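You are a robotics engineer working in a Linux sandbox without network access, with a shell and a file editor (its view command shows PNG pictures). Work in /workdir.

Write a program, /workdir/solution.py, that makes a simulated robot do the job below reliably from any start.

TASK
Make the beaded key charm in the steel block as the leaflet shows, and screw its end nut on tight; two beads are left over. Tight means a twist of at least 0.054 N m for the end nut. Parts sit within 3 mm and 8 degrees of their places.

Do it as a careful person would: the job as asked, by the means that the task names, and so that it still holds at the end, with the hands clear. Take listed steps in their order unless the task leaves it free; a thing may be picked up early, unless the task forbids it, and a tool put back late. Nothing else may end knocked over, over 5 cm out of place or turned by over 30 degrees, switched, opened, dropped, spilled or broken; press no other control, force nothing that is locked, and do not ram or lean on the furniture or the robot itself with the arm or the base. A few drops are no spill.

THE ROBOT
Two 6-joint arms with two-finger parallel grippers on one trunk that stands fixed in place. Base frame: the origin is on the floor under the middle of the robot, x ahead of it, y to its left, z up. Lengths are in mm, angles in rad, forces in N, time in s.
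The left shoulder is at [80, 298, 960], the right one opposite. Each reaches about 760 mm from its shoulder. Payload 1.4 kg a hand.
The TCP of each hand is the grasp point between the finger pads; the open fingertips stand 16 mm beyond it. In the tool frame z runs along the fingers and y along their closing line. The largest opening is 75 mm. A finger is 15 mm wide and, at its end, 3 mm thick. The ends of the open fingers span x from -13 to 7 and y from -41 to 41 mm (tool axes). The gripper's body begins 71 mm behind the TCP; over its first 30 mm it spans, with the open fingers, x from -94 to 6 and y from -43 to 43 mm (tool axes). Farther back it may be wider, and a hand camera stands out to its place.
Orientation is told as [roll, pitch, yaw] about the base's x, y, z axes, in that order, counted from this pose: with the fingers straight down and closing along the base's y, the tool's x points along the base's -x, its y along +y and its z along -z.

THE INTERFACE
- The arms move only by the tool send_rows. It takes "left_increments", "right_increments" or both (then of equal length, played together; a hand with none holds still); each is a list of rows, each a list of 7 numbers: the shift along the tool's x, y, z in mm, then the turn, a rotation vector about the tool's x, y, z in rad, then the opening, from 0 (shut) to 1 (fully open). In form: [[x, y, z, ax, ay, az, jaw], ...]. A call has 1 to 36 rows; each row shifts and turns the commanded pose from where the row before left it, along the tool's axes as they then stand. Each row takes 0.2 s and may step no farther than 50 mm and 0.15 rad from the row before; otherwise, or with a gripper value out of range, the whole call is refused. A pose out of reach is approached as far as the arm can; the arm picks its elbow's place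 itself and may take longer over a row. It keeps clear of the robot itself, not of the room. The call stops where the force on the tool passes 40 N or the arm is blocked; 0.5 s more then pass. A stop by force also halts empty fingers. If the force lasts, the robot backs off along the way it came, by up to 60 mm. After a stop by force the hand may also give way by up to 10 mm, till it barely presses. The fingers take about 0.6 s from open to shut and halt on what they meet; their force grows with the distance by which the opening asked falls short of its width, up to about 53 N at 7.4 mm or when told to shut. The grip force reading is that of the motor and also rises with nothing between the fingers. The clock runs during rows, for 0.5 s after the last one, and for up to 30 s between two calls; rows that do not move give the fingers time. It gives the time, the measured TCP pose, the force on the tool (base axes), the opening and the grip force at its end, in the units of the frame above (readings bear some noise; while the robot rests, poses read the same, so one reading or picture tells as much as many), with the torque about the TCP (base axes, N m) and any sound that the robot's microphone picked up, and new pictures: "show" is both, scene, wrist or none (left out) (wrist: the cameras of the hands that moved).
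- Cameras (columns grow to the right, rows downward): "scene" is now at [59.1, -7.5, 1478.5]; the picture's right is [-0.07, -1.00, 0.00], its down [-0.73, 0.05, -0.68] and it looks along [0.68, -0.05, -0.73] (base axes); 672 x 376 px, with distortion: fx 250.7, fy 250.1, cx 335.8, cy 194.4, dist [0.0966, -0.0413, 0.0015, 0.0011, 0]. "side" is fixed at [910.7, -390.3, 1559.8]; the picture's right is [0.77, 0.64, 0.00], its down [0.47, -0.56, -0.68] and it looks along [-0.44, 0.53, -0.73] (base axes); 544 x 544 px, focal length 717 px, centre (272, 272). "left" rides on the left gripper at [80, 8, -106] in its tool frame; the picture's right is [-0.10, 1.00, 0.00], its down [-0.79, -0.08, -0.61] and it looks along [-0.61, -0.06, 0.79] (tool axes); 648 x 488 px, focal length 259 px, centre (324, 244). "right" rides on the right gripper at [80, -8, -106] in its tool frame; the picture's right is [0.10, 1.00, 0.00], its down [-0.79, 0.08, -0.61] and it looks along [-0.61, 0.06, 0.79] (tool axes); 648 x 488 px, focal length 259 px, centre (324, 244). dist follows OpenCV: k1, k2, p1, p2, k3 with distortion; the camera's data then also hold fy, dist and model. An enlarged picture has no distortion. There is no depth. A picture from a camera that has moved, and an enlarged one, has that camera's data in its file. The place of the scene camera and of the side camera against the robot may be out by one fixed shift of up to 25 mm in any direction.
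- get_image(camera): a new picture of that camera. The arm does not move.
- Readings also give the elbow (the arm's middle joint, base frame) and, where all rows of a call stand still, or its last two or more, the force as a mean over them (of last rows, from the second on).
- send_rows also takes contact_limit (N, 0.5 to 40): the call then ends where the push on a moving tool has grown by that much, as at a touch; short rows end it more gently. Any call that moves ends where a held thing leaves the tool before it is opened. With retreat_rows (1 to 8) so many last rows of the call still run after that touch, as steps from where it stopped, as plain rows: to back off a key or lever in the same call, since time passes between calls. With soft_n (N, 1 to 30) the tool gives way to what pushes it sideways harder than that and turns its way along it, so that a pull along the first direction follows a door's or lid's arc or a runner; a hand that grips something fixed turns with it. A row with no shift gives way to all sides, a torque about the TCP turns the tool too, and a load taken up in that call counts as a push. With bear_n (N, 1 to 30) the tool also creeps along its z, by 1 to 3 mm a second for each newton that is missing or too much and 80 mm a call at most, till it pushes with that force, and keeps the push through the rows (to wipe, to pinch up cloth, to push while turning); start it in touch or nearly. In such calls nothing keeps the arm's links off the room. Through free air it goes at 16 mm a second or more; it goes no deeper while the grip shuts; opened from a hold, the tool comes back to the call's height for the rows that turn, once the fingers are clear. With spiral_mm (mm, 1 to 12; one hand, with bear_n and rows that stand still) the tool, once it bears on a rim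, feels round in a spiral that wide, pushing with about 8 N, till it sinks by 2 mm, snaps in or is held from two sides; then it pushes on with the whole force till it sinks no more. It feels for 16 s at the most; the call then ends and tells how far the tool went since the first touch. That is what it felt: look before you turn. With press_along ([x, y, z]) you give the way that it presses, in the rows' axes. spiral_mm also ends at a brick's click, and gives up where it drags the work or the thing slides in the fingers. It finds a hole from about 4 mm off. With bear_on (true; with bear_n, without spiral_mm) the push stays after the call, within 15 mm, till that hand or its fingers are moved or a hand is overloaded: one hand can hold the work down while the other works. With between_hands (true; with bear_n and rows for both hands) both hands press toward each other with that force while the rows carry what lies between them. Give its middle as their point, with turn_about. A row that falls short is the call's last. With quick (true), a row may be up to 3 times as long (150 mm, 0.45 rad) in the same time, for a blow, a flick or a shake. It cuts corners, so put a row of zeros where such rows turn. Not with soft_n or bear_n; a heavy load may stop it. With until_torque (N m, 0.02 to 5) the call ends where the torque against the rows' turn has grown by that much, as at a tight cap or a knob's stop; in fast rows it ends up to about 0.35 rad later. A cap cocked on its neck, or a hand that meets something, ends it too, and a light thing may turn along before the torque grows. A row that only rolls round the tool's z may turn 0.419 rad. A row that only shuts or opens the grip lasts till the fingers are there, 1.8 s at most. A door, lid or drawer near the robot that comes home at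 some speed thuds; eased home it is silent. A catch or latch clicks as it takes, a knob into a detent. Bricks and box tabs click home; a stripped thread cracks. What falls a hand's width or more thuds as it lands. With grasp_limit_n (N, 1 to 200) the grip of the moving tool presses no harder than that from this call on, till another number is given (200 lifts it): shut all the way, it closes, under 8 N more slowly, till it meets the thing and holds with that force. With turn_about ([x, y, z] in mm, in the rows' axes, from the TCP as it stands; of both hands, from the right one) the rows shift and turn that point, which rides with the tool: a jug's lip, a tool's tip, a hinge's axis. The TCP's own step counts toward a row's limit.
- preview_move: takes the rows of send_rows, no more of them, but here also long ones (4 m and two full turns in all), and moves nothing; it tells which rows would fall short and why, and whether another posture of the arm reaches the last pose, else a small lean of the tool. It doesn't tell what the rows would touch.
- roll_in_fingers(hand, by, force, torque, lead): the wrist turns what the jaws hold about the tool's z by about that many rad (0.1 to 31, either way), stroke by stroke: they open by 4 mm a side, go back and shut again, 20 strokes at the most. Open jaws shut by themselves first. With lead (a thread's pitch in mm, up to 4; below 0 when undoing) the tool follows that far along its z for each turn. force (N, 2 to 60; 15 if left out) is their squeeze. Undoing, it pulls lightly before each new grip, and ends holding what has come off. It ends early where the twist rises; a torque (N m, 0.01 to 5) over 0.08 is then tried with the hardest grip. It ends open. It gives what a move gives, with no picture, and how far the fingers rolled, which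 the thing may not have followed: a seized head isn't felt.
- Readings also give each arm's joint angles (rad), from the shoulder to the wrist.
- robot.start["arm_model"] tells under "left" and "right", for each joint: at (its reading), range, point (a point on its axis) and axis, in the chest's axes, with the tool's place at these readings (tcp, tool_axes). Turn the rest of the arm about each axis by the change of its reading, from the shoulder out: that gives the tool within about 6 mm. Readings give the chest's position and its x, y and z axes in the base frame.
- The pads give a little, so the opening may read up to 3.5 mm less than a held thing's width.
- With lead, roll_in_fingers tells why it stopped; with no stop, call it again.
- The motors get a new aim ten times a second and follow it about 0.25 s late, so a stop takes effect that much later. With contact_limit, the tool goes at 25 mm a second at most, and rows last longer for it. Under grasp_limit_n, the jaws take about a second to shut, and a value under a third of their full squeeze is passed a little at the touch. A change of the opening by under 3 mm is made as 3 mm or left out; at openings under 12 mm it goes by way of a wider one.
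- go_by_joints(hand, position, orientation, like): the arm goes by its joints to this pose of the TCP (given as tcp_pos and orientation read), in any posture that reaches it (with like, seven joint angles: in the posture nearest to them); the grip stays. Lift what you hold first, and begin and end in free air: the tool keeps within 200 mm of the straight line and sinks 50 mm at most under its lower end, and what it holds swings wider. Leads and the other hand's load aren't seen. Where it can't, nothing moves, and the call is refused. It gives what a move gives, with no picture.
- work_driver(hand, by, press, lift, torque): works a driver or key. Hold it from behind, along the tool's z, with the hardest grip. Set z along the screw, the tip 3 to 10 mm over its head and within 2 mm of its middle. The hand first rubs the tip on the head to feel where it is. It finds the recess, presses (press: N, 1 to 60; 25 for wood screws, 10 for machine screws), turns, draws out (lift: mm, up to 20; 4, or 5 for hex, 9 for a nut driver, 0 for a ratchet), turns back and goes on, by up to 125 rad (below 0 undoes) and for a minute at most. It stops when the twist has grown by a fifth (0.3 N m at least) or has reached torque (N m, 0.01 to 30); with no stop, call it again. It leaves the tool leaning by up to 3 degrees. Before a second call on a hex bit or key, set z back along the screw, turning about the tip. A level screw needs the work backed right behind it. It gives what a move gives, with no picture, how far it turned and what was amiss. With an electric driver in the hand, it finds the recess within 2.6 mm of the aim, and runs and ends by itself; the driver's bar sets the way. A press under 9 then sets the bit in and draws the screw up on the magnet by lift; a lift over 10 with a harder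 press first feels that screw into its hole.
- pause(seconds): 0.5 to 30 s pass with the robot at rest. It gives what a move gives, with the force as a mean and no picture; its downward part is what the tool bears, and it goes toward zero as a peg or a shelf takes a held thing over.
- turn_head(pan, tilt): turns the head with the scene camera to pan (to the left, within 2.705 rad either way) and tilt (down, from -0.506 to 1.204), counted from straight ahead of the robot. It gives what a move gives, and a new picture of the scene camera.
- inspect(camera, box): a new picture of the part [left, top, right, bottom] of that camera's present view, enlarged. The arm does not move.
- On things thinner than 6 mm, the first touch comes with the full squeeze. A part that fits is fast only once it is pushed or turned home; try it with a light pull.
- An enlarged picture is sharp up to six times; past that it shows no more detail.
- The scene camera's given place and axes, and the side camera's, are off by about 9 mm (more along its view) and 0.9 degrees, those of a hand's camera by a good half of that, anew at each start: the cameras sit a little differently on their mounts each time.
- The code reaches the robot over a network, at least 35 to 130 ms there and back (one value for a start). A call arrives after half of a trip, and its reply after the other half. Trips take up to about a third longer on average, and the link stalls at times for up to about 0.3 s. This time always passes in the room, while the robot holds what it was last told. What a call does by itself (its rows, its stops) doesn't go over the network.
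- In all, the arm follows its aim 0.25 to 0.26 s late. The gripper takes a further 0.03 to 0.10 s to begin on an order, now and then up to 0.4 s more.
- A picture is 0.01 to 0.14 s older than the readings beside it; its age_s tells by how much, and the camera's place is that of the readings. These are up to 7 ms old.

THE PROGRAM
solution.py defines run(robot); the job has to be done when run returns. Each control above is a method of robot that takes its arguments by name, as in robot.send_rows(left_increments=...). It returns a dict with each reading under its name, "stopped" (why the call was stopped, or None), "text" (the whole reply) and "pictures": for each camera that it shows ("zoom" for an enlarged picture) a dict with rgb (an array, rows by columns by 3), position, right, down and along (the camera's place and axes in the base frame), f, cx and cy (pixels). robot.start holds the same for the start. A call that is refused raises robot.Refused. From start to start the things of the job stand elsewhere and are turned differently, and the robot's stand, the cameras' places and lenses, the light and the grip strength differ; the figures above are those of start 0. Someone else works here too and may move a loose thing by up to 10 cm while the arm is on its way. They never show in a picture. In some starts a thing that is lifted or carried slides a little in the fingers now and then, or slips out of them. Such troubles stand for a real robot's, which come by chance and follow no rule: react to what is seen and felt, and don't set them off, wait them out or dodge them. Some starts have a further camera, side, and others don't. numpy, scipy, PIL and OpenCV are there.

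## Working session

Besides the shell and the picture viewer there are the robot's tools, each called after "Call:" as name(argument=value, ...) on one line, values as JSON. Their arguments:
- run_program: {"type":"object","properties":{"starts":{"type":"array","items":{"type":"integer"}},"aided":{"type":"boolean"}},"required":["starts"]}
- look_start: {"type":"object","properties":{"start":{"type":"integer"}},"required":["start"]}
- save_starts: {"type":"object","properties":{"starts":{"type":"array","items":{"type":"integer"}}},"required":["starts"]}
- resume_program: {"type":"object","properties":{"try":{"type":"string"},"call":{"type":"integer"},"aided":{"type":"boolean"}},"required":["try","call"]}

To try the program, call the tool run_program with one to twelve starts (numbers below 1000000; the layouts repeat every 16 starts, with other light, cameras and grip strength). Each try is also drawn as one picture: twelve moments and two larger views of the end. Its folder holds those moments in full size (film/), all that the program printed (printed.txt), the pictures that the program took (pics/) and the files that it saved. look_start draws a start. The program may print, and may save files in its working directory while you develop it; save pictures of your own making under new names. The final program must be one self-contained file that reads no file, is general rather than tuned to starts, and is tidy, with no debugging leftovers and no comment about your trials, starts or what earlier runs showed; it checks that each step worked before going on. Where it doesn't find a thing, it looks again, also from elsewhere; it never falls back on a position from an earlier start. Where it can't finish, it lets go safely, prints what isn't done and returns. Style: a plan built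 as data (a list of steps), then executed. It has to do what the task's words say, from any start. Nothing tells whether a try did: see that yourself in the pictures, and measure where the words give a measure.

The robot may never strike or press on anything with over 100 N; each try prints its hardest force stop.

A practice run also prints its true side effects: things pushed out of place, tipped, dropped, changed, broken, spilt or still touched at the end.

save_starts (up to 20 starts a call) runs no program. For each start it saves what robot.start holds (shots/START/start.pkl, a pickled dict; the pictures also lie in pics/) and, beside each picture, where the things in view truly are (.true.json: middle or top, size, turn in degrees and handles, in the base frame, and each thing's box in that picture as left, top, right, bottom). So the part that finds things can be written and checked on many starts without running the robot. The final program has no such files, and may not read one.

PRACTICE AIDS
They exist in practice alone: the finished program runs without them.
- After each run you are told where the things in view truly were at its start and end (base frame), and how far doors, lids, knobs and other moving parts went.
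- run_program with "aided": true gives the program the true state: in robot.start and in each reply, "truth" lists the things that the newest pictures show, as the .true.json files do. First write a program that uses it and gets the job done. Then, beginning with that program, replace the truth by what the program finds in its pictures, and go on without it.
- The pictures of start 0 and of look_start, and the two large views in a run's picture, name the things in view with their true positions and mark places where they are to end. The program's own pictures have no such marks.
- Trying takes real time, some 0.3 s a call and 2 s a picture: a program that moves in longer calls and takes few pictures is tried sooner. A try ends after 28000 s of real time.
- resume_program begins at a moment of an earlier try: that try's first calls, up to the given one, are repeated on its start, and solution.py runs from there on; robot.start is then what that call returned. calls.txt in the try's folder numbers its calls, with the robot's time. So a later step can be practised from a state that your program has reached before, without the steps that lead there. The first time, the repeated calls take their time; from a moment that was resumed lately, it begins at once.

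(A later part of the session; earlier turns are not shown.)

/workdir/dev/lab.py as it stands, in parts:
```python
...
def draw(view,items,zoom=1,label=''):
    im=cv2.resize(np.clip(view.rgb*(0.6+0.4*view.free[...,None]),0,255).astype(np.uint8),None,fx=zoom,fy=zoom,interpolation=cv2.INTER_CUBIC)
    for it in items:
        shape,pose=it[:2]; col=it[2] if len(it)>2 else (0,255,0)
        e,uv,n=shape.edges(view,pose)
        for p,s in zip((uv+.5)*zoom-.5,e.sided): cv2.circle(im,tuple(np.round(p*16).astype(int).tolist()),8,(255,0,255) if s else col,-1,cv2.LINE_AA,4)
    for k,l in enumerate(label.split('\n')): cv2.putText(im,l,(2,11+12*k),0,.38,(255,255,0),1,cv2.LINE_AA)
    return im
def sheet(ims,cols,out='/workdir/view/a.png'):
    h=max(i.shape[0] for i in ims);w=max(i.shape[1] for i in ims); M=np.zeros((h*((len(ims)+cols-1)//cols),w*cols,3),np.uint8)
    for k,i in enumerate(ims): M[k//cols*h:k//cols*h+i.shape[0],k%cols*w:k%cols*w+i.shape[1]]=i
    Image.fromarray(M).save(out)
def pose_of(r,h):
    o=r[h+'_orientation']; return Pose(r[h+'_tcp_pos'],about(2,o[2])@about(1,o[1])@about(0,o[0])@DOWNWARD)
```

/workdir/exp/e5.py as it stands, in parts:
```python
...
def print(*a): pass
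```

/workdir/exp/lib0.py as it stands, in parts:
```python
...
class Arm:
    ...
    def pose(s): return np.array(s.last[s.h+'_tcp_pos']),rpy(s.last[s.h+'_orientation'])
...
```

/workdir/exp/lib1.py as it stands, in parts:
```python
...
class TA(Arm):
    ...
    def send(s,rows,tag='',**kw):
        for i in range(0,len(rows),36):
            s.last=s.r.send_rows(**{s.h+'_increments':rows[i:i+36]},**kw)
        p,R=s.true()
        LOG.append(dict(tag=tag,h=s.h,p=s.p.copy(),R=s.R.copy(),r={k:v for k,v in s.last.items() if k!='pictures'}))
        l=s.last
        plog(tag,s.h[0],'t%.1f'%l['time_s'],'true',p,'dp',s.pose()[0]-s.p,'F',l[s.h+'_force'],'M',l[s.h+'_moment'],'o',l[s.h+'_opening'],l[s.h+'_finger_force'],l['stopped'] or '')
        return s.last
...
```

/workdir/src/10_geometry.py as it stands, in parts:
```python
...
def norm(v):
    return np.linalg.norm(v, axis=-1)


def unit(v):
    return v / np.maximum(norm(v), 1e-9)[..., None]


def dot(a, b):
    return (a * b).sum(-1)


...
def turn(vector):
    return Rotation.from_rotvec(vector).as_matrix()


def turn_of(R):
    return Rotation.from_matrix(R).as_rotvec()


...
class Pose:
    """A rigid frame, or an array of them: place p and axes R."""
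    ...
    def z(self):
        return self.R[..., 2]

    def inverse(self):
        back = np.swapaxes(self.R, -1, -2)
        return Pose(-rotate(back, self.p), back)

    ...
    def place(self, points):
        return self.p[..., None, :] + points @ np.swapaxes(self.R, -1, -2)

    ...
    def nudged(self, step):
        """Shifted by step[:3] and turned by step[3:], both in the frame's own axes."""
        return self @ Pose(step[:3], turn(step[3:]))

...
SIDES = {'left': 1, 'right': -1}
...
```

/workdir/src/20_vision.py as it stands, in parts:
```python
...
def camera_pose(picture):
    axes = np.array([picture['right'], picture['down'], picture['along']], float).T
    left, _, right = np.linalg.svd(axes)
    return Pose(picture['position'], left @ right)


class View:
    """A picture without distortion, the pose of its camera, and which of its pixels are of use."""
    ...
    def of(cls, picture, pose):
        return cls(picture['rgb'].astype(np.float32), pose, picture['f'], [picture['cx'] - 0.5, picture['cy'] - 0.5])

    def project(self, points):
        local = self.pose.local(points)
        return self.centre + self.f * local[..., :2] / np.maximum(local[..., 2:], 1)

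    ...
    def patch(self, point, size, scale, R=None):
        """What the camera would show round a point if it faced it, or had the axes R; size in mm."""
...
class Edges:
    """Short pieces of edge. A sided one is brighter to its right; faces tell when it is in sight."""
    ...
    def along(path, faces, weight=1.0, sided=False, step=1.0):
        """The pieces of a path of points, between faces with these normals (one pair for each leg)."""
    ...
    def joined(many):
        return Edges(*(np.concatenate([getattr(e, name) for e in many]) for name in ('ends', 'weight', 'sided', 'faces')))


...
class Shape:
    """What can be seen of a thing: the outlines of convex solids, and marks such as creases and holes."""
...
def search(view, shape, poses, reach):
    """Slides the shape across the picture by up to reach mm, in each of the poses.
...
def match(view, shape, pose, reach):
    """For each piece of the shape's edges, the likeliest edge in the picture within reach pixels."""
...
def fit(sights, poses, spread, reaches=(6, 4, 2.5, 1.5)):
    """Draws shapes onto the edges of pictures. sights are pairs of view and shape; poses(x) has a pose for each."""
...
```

View /workdir/view/a.png

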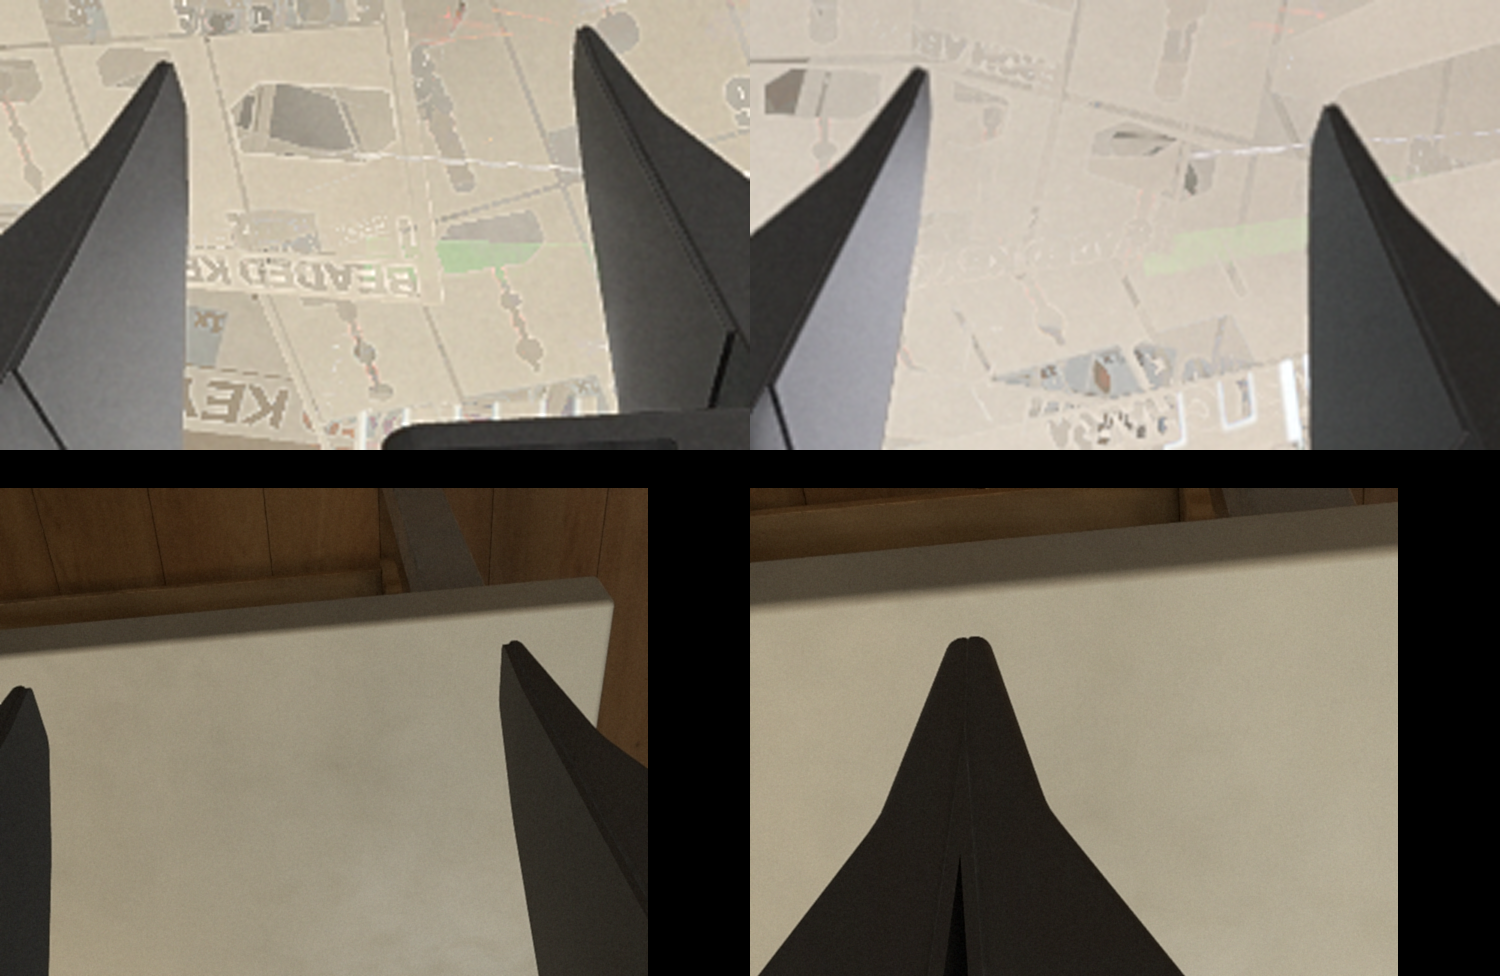

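```bash
cd /workdir && cat > /tmp/t3.py <<'E'
exec(open('/workdir/dev/lab.py').read())
V=[];M=[]
for f in sorted(glob.glob('/workdir/runs/02[01]_*/data.pkl')):
    D=pickle.load(open(f,'rb'))
    for h in SIDES:
        S=[(r,p) for hh,r,p in D['cal'] if hh==h]
        ms=[pose_of(r,h).inverse()@camera_pose(p) for r,p in S]
        P=np.array([m.p for m in ms]); W=np.array([turn_of(ms[0].R.T@m.R) for m in ms])
        print(h,P.mean(0),P.std(0),W.std(0)*1000,np.round(Rotation.from_matrix([m.R for m in ms]).mean().as_rotvec(),4).tolist())
        V.append(View.of(dict(S[0][1],rgb=np.max([p['rgb'] for r,p in S],0)),Pose(P.mean(0),ms[0].R)))
def paths(a):
    out=[]
    for s in(1,-1):
        w=37.5
        p=np.array([(6,w+a[3],-35),(6,w+a[1],a[2]),(6,w+a[0],16),(6,w,16),(a[4],w,16),(a[5],w,0),(a[6],w,-19)])*[1,s,1]
        out.append(p[::s])
    return out
def shp(a): return Shape([], [Edges.along(p,np.array([1.,0,-1]),1,True,1.5) for p in paths(a)],1.5)
a=np.array([2.5,11,-8,30,-5,-21,-40.])
from scipy.optimize import minimize
poses=[]
for v in V:
    pt=v.patch(np.zeros(3),(200,120),1.8); sc,ps=search(pt,shp(a),Pose(np.array([0,0,0.])+np.arange(-12,13,4)[:,None]*unit(v.pose.p)),20); poses.append(ps[sc.argmax()])
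for it in range(4):
    for k,v in enumerate(V):
        x,m=fit([(v,shp(a))],lambda x:[poses[k].nudged(x)],[5,5,5,.01,.01,.01]); poses[k]=poses[k].nudged(x)
    ms=[match(v,shp(a),p,4 if it<2 else 2) for v,p in zip(V,poses)]
    def cost(a):
        c=0
        for m,v,p in zip(ms,V,poses):
            uv=[v.project(p.place(q)) for q in paths(a)]; A=np.concatenate([u[:-1] for u in uv]);B=np.concatenate([u[1:] for u in uv])
            t=np.clip(dot(m.targets[:,None]-A,B-A)/dot(B-A,B-A),0,1); d=norm(m.targets[:,None]-A-t[...,None]*(B-A)).min(1); c+=(m.weight*np.log(1+d*d/.25)).sum()
        return c
    a=minimize(cost,a,method='Powell',options=dict(maxiter=4)).x; print(a,cost(a))
for p in poses: print(p.p,np.degrees(turn_of(p.R)))
sheet([draw(v.patch(np.array([0,0,-5.]),(150,80),2.3),[(shp(a),p)],2) for v,p in zip(V[:4],poses)],2)
E
python3 /tmp/t3.py
```

```text
left [  79.77    7.84 -105.36] [0.29 0.18 0.22] [0.6  1.01 0.88] [-0.4963, -0.5475, 1.6026]
right [  79.93   -6.97 -106.54] [0.42 0.2  0.35] [0.71 0.78 0.46] [-0.5334, -0.4835, 1.4168]
left [  79.67    7.65 -105.7 ] [0.19 0.23 0.08] [1.34 1.05 0.72] [-0.4963, -0.5469, 1.6036]
right [  80.13   -7.3  -106.51] [0.22 0.2  0.25] [0.71 0.86 0.45] [-0.5321, -0.4831, 1.4173]
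left [  79.69    8.09 -105.97] [0.23 0.22 0.2 ] [0.88 0.84 0.32] [-0.4961, -0.5465, 1.6013]
right [  79.68   -7.86 -106.64] [0.14 0.55 0.15] [0.64 0.67 0.88] [-0.5328, -0.483, 1.4152]
left [  79.64    7.87 -105.6 ] [0.18 0.21 0.26] [0.98 0.95 0.42] [-0.4971, -0.547, 1.5998]
right [  79.9    -7.45 -106.55] [0.54 0.43 0.33] [0.9  0.68 0.8 ] [-0.5333, -0.4833, 1.4135]
left [  79.63    7.73 -105.39] [0.3  0.18 0.11] [1.11 1.11 0.65] [-0.4974, -0.5464, 1.6011]
right [  79.17   -6.9  -106.16] [0.48 0.22 0.36] [0.84 0.67 0.52] [-0.5348, -0.4829, 1.4157]
[  2.81  11.12  -9.09  29.84  -4.43 -23.57 -38.44] 912.8223753315814
[  3.08  10.96  -9.26  29.87  -4.73 -24.14 -37.32] 895.0876454919852
[  3.21  10.88  -9.37  29.85  -5.5  -23.75 -37.08] 451.62072593068245
[  3.37  10.86  -9.56  30.01  -6.34 -23.75 -36.73] 455.903444053966
[-21.39   0.87  -8.77] [-0.35  0.08  0.17]
[  8.87 -22.39  14.52] [ 0.24  0.   -0.16]
[-18.13  -0.54   1.08] [-0.34  0.01  0.24]
[ 10.01 -16.44  -7.76] [-0.02  0.    0.17]
[-15.16  -0.81  -5.98] [ 0.11 -0.17 -0.07]
[-12.2  -19.08   1.61] [ 0.6  -0.16 -0.57]
[16.53 16.21  2.9 ] [-0.21  0.02  0.18]
[ -4.83 -19.22   5.38] [ 0.43  0.09 -0.29]
[ 15.53 -16.63   9.79] [ 0.21  0.07 -0.09]
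[  0.87 -20.51  -3.45] [ 0.13  0.14 -0.07]
```

View /workdir/view/a.png

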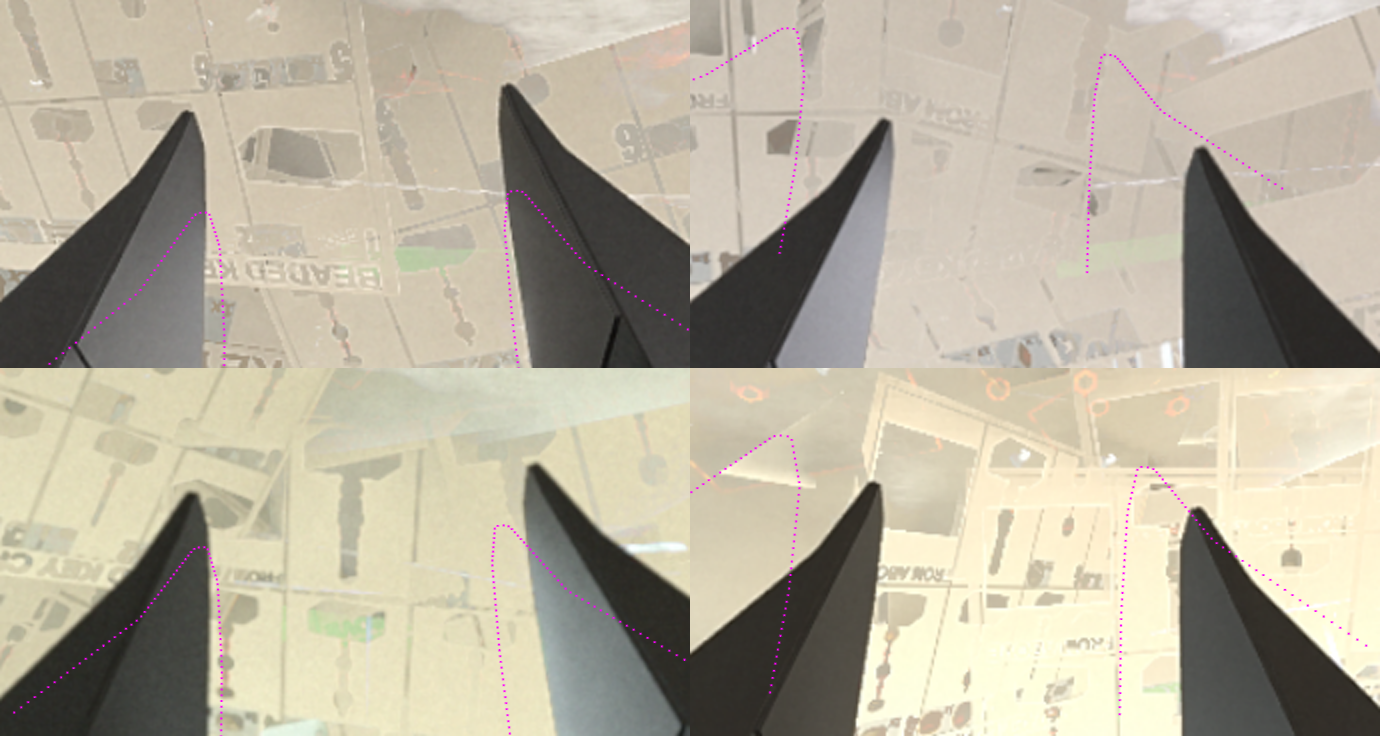

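```bash
cd /workdir && sed -i 's/out.append(p\[::s\])/out.append(p[::-s])/; /print(h,P.mean/d; s/^sheet(.*/sheet([draw(v.patch(np.array([0,0,-5.]),(150,80),2.3),[(shp(a),p)],2) for v,p in zip(V[:2],poses)],2)/' /tmp/t3.py && python3 /tmp/t3.py
```

```text
[  4.78  10.68  -7.95  24.17  -9.96 -20.73 -35.45] 2150.346200596565
[  4.62  11.28  -7.53  23.33 -10.08 -21.31 -33.82] 1163.8705752387036
[  4.86  10.58  -6.09  23.35  -9.81 -21.75 -32.53] 695.4128658581835
[  4.83  10.39  -5.59  23.33 -10.33 -21.12 -33.31] 658.9170298734385
[-0.76  0.27 -2.99] [-0.97  0.78  0.18]
[-8.42  2.3  -7.11] [-0.29  1.    0.49]
[  1.51   3.73 -12.73] [-0.21  0.55 -0.17]
[-5.38  0.51 -8.94] [0.61 0.7  0.23]
[ 1.02  3.93 -8.35] [ 0.1   0.94 -0.32]
[  3.04   1.22 -10.82] [0.12 0.77 0.12]
[-9.94  0.87 -3.82] [-0.52  0.13 -0.35]
[-2.71  2.94 -2.11] [0.32 1.22 0.27]
[-6.54  0.48 -4.1 ] [-0.32  0.89 -0.34]
[ 0.42 -1.05 -7.04] [0.24 0.65 0.08]
```

View /workdir/view/a.png

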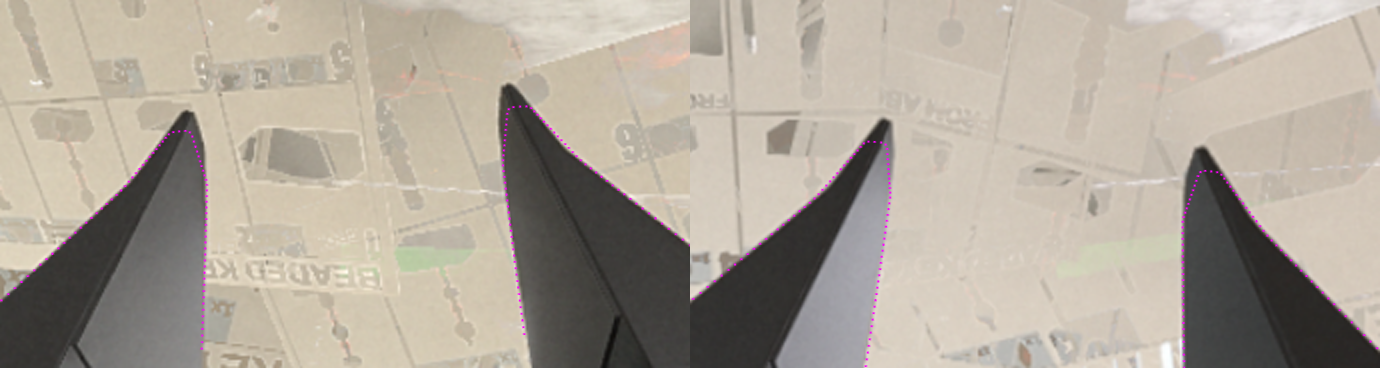

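```bash
cd /workdir && sed -i 's/^a=np.array(.*/a=np.array([2.2,8.5,-8,21,-5,-18,-31.,0,0])/; s/(a\[5\],w,0),(a\[6\],w,-19)/(a[5],w+a[7]*0,0),(a[6],w+a[8]*0,-19)/; s/range(4):/range(6):/' /tmp/t3.py && python3 /tmp/t3.py
```

```text
[  3.81   8.66  -7.85  20.64  -5.29 -18.16 -29.86   0.     0.  ] 541.2629684118838
[  3.86   8.52  -7.55  20.63  -5.18 -17.97 -29.66   0.     0.  ] 447.56715407885497
[  3.87   8.44  -7.42  20.64  -4.77 -17.85 -29.48   0.     0.  ] 342.5649248366404
[  3.85   8.42  -7.44  20.64  -4.63 -17.64 -29.34   0.     0.  ] 329.24294618562766
[  3.82   8.45  -7.57  20.64  -4.43 -17.53 -29.14   0.     0.  ] 329.42443597417866
[  3.79   8.48  -7.7   20.65  -4.29 -17.41 -29.01   0.     0.  ] 313.66094767283056
[-0.4   0.15  3.39] [-1.04  1.38 -0.1 ]
[-8.03  2.27 -0.7 ] [-0.34  1.69  0.32]
[ 1.84  3.96 -6.49] [-0.04  1.11  0.18]
[-5.04  0.66 -2.51] [0.71 1.3  0.53]
[ 1.36  3.99 -1.88] [ 0.19  1.56 -0.16]
[ 3.4   1.3  -4.44] [0.09 1.4  0.15]
[-9.66  0.89  2.53] [-0.55  0.7  -0.36]
[-2.29  3.02  4.38] [0.36 1.9  0.37]
[-6.16  0.42  2.34] [-0.33  1.56 -0.42]
[ 0.74 -1.   -0.63] [0.2  1.22 0.1 ]
```

View /workdir/view/a.png

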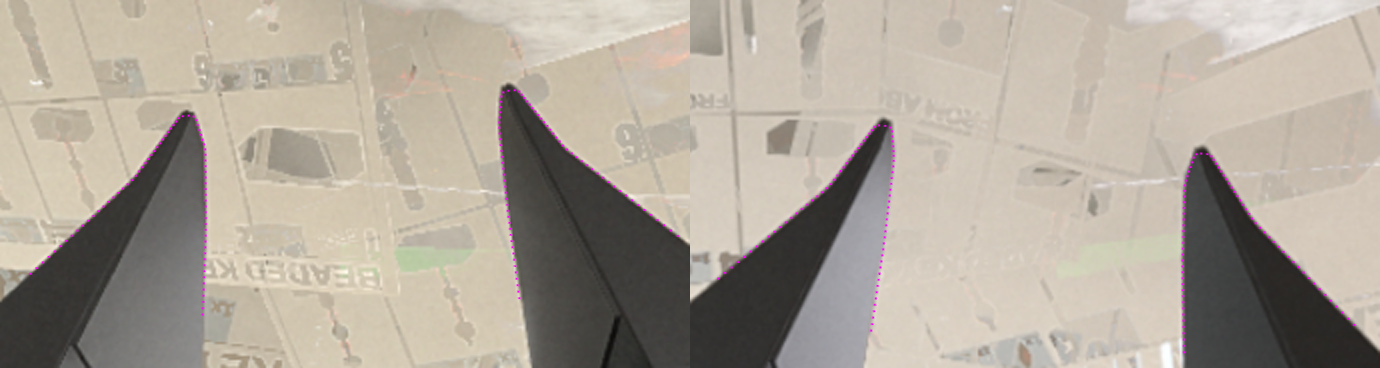

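```bash
cd /workdir && python3 - <<'E'
s=open('/tmp/t3.py').read()
s=s.replace("a=np.array([2.2,8.5,-8,21,-5,-18,-31.,0,0])","a=np.array([2.8,8.5,-9,20.5,-5,-18,-30.,0,0])")
s=s.replace("(6,w+a[3],-35),(6,w+a[1],a[2]),(6,w+a[0],16),(6,w,16)","(6,w+a[3],-35),(6,w+a[1],a[2]),(6,w+a[0],16),(6,w+.8,16)")
s=s.replace("[5,5,5,.01,.01,.01]); poses[k]=poses[k].nudged(x)","[5,5,5,.002,.0002,.002]); poses[k]=poses[k].nudged(x)")
s=s.replace("def shp(a): return Shape([], [Edges.along(p,np.array([1.,0,-1]),1,True,1.5) for p in paths(a)],1.5)","""def shp(a):
    E=Edges.joined([Edges.along(p,np.array([1.,0,-1]),1,True,1.) for p in paths(a)]); E.weight[E.ends[:,:,2].min(1)>15.5]=3; return Shape([],[E],1.)""")
s=s.replace("minimize(cost,a,","minimize(lambda a:cost(np.r_[2.8,a[1:]]),a,").replace("print(a,cost(a))","a[0]=2.8;print(a,cost(a))")
open('/tmp/t3.py','w').write(s)
E
python3 /tmp/t3.py
```

```text
[  2.8    8.99  -9.46  19.7   -3.61 -17.83 -29.7    0.     0.  ] 1707.5530781438579
[  2.8    9.15  -9.96  19.6   -2.91 -17.28 -29.3    0.     0.  ] 1400.9089963579254
[  2.8    9.28 -10.44  19.55  -2.44 -16.88 -28.9    0.     0.  ] 1118.7498028013465
[  2.8    9.37 -10.8   19.49  -2.28 -16.55 -28.68   0.     0.  ] 1063.7001236331323
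[  2.8    9.35 -10.89  19.45  -2.19 -16.36 -28.53   0.     0.  ] 1035.4260143118595
[  2.8    9.35 -10.98  19.39  -1.8  -16.35 -28.42   0.     0.  ] 1007.2555741485339
[-0.68  0.33  4.97] [-0.43  0.    0.26]
[-8.54  2.22  0.91] [-0.39  0.    0.21]
[ 1.58  3.9  -4.92] [-0.1   0.    0.08]
[-5.5   0.4  -0.76] [ 0.32  0.   -0.07]
[ 0.93  3.99 -0.42] [ 0.2   0.   -0.16]
[ 3.05  1.25 -3.06] [-0.01  0.    0.07]
[-9.89  1.14  4.43] [-0.3   0.    0.13]
[-2.87  2.86  5.8 ] [0.08 0.   0.03]
[-6.63  0.62  3.89] [-0.08  0.   -0.  ]
[ 0.43 -1.06  0.89] [ 0.1  0.  -0. ]
```

View /workdir/view/a.png

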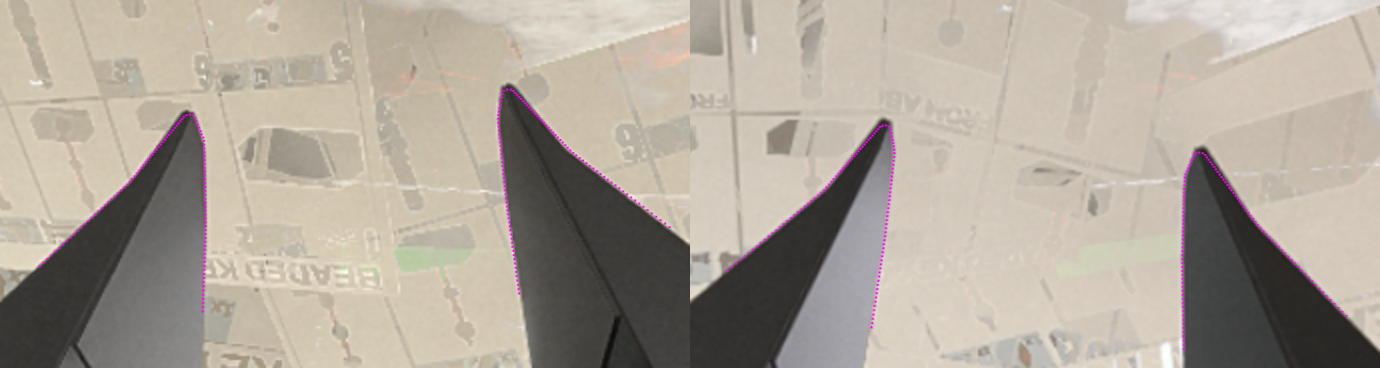

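```bash
cd /workdir && cat > /tmp/t4.py <<'E'
exec(open('/workdir/dev/lab.py').read())
from scipy.optimize import least_squares
G=[]
for f in sorted(glob.glob('/workdir/runs/007_*/log.pkl')):
    L=pickle.load(open(f,'rb')); g={}
    for e in L:
        if 'r' not in e: continue
        for n,p in e.get('pics',[]):
            if n=='zoom' and p['rgb'].shape[0]==488:
                h=e['h']; g.setdefault(h,[]).append((e['r'][h+'_opening'],View.of(p,pose_of(e['r'],h).inverse()@camera_pose(p))))
    G+=list(g.values())
print([[(o,round(v.f)) for o,v in g] for g in G][:3],len(G))
def paths(a,o):
    out=[]
    for s in(1,-1):
        w=o/2
        p=[(6+a[9],w+a[3],-35),(6+a[9]*.5,w+a[1],a[2]),(6,w+a[0],15.2),(6,w+a[0]-.8,16),(6,w+.6,16)]
        if o>30: p+=[(5.4,w,16),(a[4],w,16),(a[5],w+a[7],0),(a[6],w+a[8],-19)]
        out.append((np.array(p)*[1,s,1])[::-s])
    return out
def shp(a,o):
    E=Edges.joined([Edges.along(p,np.array([1.,0,-1]),1,True,.7) for p in paths(a,o)]); E.weight[E.ends[:,:,2].min(1)>15]=4; return Shape([],[E],.7)
a=np.array([2.6,8.9,-9,20.,-5,-18,-30.,0,0,0])
G=[[(o,v.patch(np.array([6,0,0.]),(130,70),4)) for o,v in g] for g in G]
X=[]
for g in G:
    o,v=max(g,key=lambda t:t[0]); sc,ps=search(v,shp(a,o),Pose(np.arange(-12,13,3)[:,None]*unit(v.pose.p)),14); X.append(np.r_[ps.p[sc.argmax()],0,0,0])
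X=np.array(X); P=lambda x:Pose(x[:3],turn(x[3:]))
for it in range(4):
    ms=[[match(v,shp(a,o),P(x),(8,5,3,2)[it]) for o,v in g] for g,x in zip(G,X)]
    def res(z):
        a=z[:10];X=z[10:].reshape(-1,6); out=[]
        for g,mm,x in zip(G,ms,X):
            for (o,v),m in zip(g,mm):
                uv=[v.project(P(x).place(q)) for q in paths(a,o)]; A=np.concatenate([u[:-1] for u in uv]);B=np.concatenate([u[1:] for u in uv])
                t=np.clip(dot(m.targets[:,None]-A,B-A)/dot(B-A,B-A),0,1); d=m.targets[:,None]-A-t[...,None]*(B-A); k=norm(d).argmin(1); d=dot(d[np.arange(len(k)),k],m.normals)
                out.append(np.sqrt(m.weight)*np.arctan(d))
        return np.r_[np.concatenate(out),(X/[5,5,5,.008,.008,.008]).ravel(),X[:,3:].mean(0)/.0005,a[7:]/1.]
    r=least_squares(res,np.r_[a,X.ravel()],x_scale=np.r_[np.ones(10),np.tile([1,1,1,.005,.005,.005],len(X))],max_nfev=5); a=r.x[:10];X=r.x[10:].reshape(-1,6); print(a,r.cost)
print(X[:,:3].mean(0),X[:,:3].std(0),np.degrees(X[:,3:]).std(0))
sheet([draw(v,[(shp(a,o),P(x))],1.3) for g,x in list(zip(G,X))[:2] for o,v in g],2)
E
python3 /tmp/t4.py
```

```text
[[(75.0, 883), (0.0, 1525), (75.0, 645), (75.0, 645), (75.0, 645), (75.0, 645)], [(0.0, 1525), (0.0, 883)], [(75.0, 883), (0.0, 1525)]] 16Traceback (most recent call last):
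  File "/tmp/t4.py", line 30, in <module>
    ms=[[match(v,shp(a,o),P(x),(8,5,3,2)[it]) for o,v in g] for g,x in zip(G,X)]
         ~~~~~^^^^^^^^^^^^^^^^^^^^^^^^^^^^^^^
  File "/workdir/src/20_vision.py", line 240, in match
    du, dv, level = (sample(image, line) for image in view.slopes)
    ^^^^^^^^^^^^^
  File "/workdir/src/20_vision.py", line 240, in <genexpr>
    du, dv, level = (sample(image, line) for image in view.slopes)
                     ~~~~~~^^^^^^^^^^^^^
  File "/workdir/src/20_vision.py", line 11, in sample
    flat = uv.reshape(len(uv), -1, 2).astype(np.float32)
           ~~~~~~~~~~^^^^^^^^^^^^^^^^
ValueError: cannot reshape array of size 0 into shape (0,newaxis,2)
```

View /workdir/view/a.png

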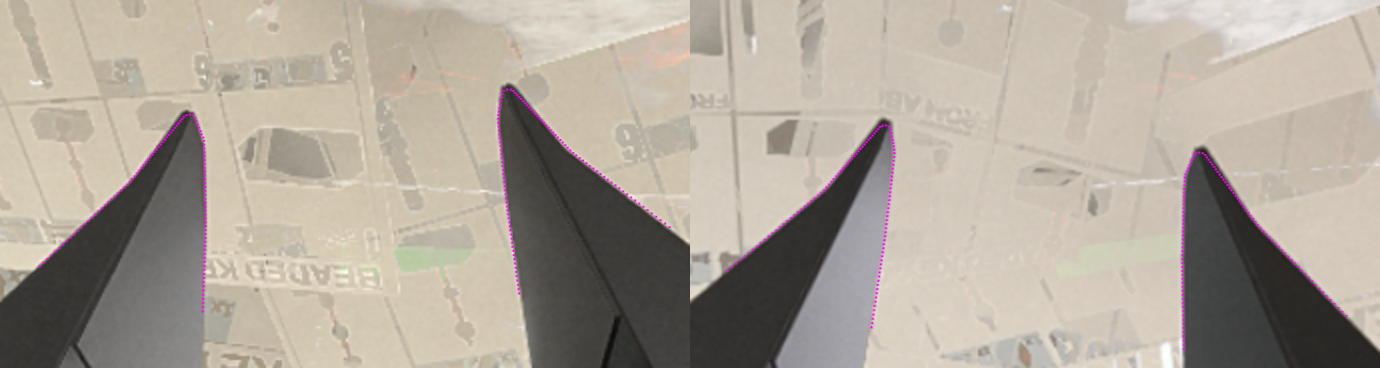

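```bash
cd /workdir && python3 - <<'E'
s=open('/tmp/t4.py').read()
s=s.replace("h=e['h']; g.setdefault(h,[]).append((e['r'][h+'_opening'],View.of(p,pose_of(e['r'],h).inverse()@camera_pose(p))))",
"h=min(SIDES,key=lambda h:norm(np.array(p['position'])-e['r'][h+'_tcp_pos'])); v=View.of(p,pose_of(e['r'],h).inverse()@camera_pose(p))\n                if abs(v.pose.p[0]-80)<3 and p['f']>800: g.setdefault(h,[]).append((e['r'][h+'_opening'],v))")
s=s.replace("G+=list(g.values())","G+=[x for x in g.values() if len(x)==2 and {x[0][0],x[1][0]}=={0,75}]")
open('/tmp/t4.py','w').write(s)
s=open('/workdir/src/20_vision.py').read()
s=s.replace('''    flat = uv.reshape(len(uv), -1, 2).astype(np.float32)
    return cv2.remap(image, flat, None, cv2.INTER_LINEAR).reshape(uv.shape[:-1] + image.shape[2:])''','''    """The image between its pixels; zero outside it."""
    shape = uv.shape[:-1] + image.shape[2:]
    if not uv.size:
        return np.zeros(shape)
    return cv2.remap(image, uv.reshape(len(uv), -1, 2).astype(np.float32), None, cv2.INTER_LINEAR).reshape(shape)''')
open('/workdir/src/20_vision.py','w').write(s)
E
python3 /tmp/t4.py
```

```text
[[(75.0, 883), (0.0, 1525)], [(75.0, 883), (0.0, 1525)], [(75.0, 883), (0.0, 1525)]] 4
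[  2.24   6.23 -13.83  13.36  -5.45 -17.4  -31.53  -0.44   0.18   4.23] 93.23339555906574
[  1.86   6.41 -14.4   13.87  -5.62 -17.45 -31.34  -0.45   0.1    3.97] 99.70262362094043
[  1.85   6.42 -14.43  13.87  -5.56 -17.38 -31.78  -0.47   0.19   3.97] 98.98941457675988
[  1.82   6.42 -14.41  13.92  -5.67 -17.59 -31.5   -0.44   0.12   3.8 ] 93.81156095710561
[-2.98  3.94  1.16] [4.21 3.12 4.89] [0.5  0.11 0.24]
```

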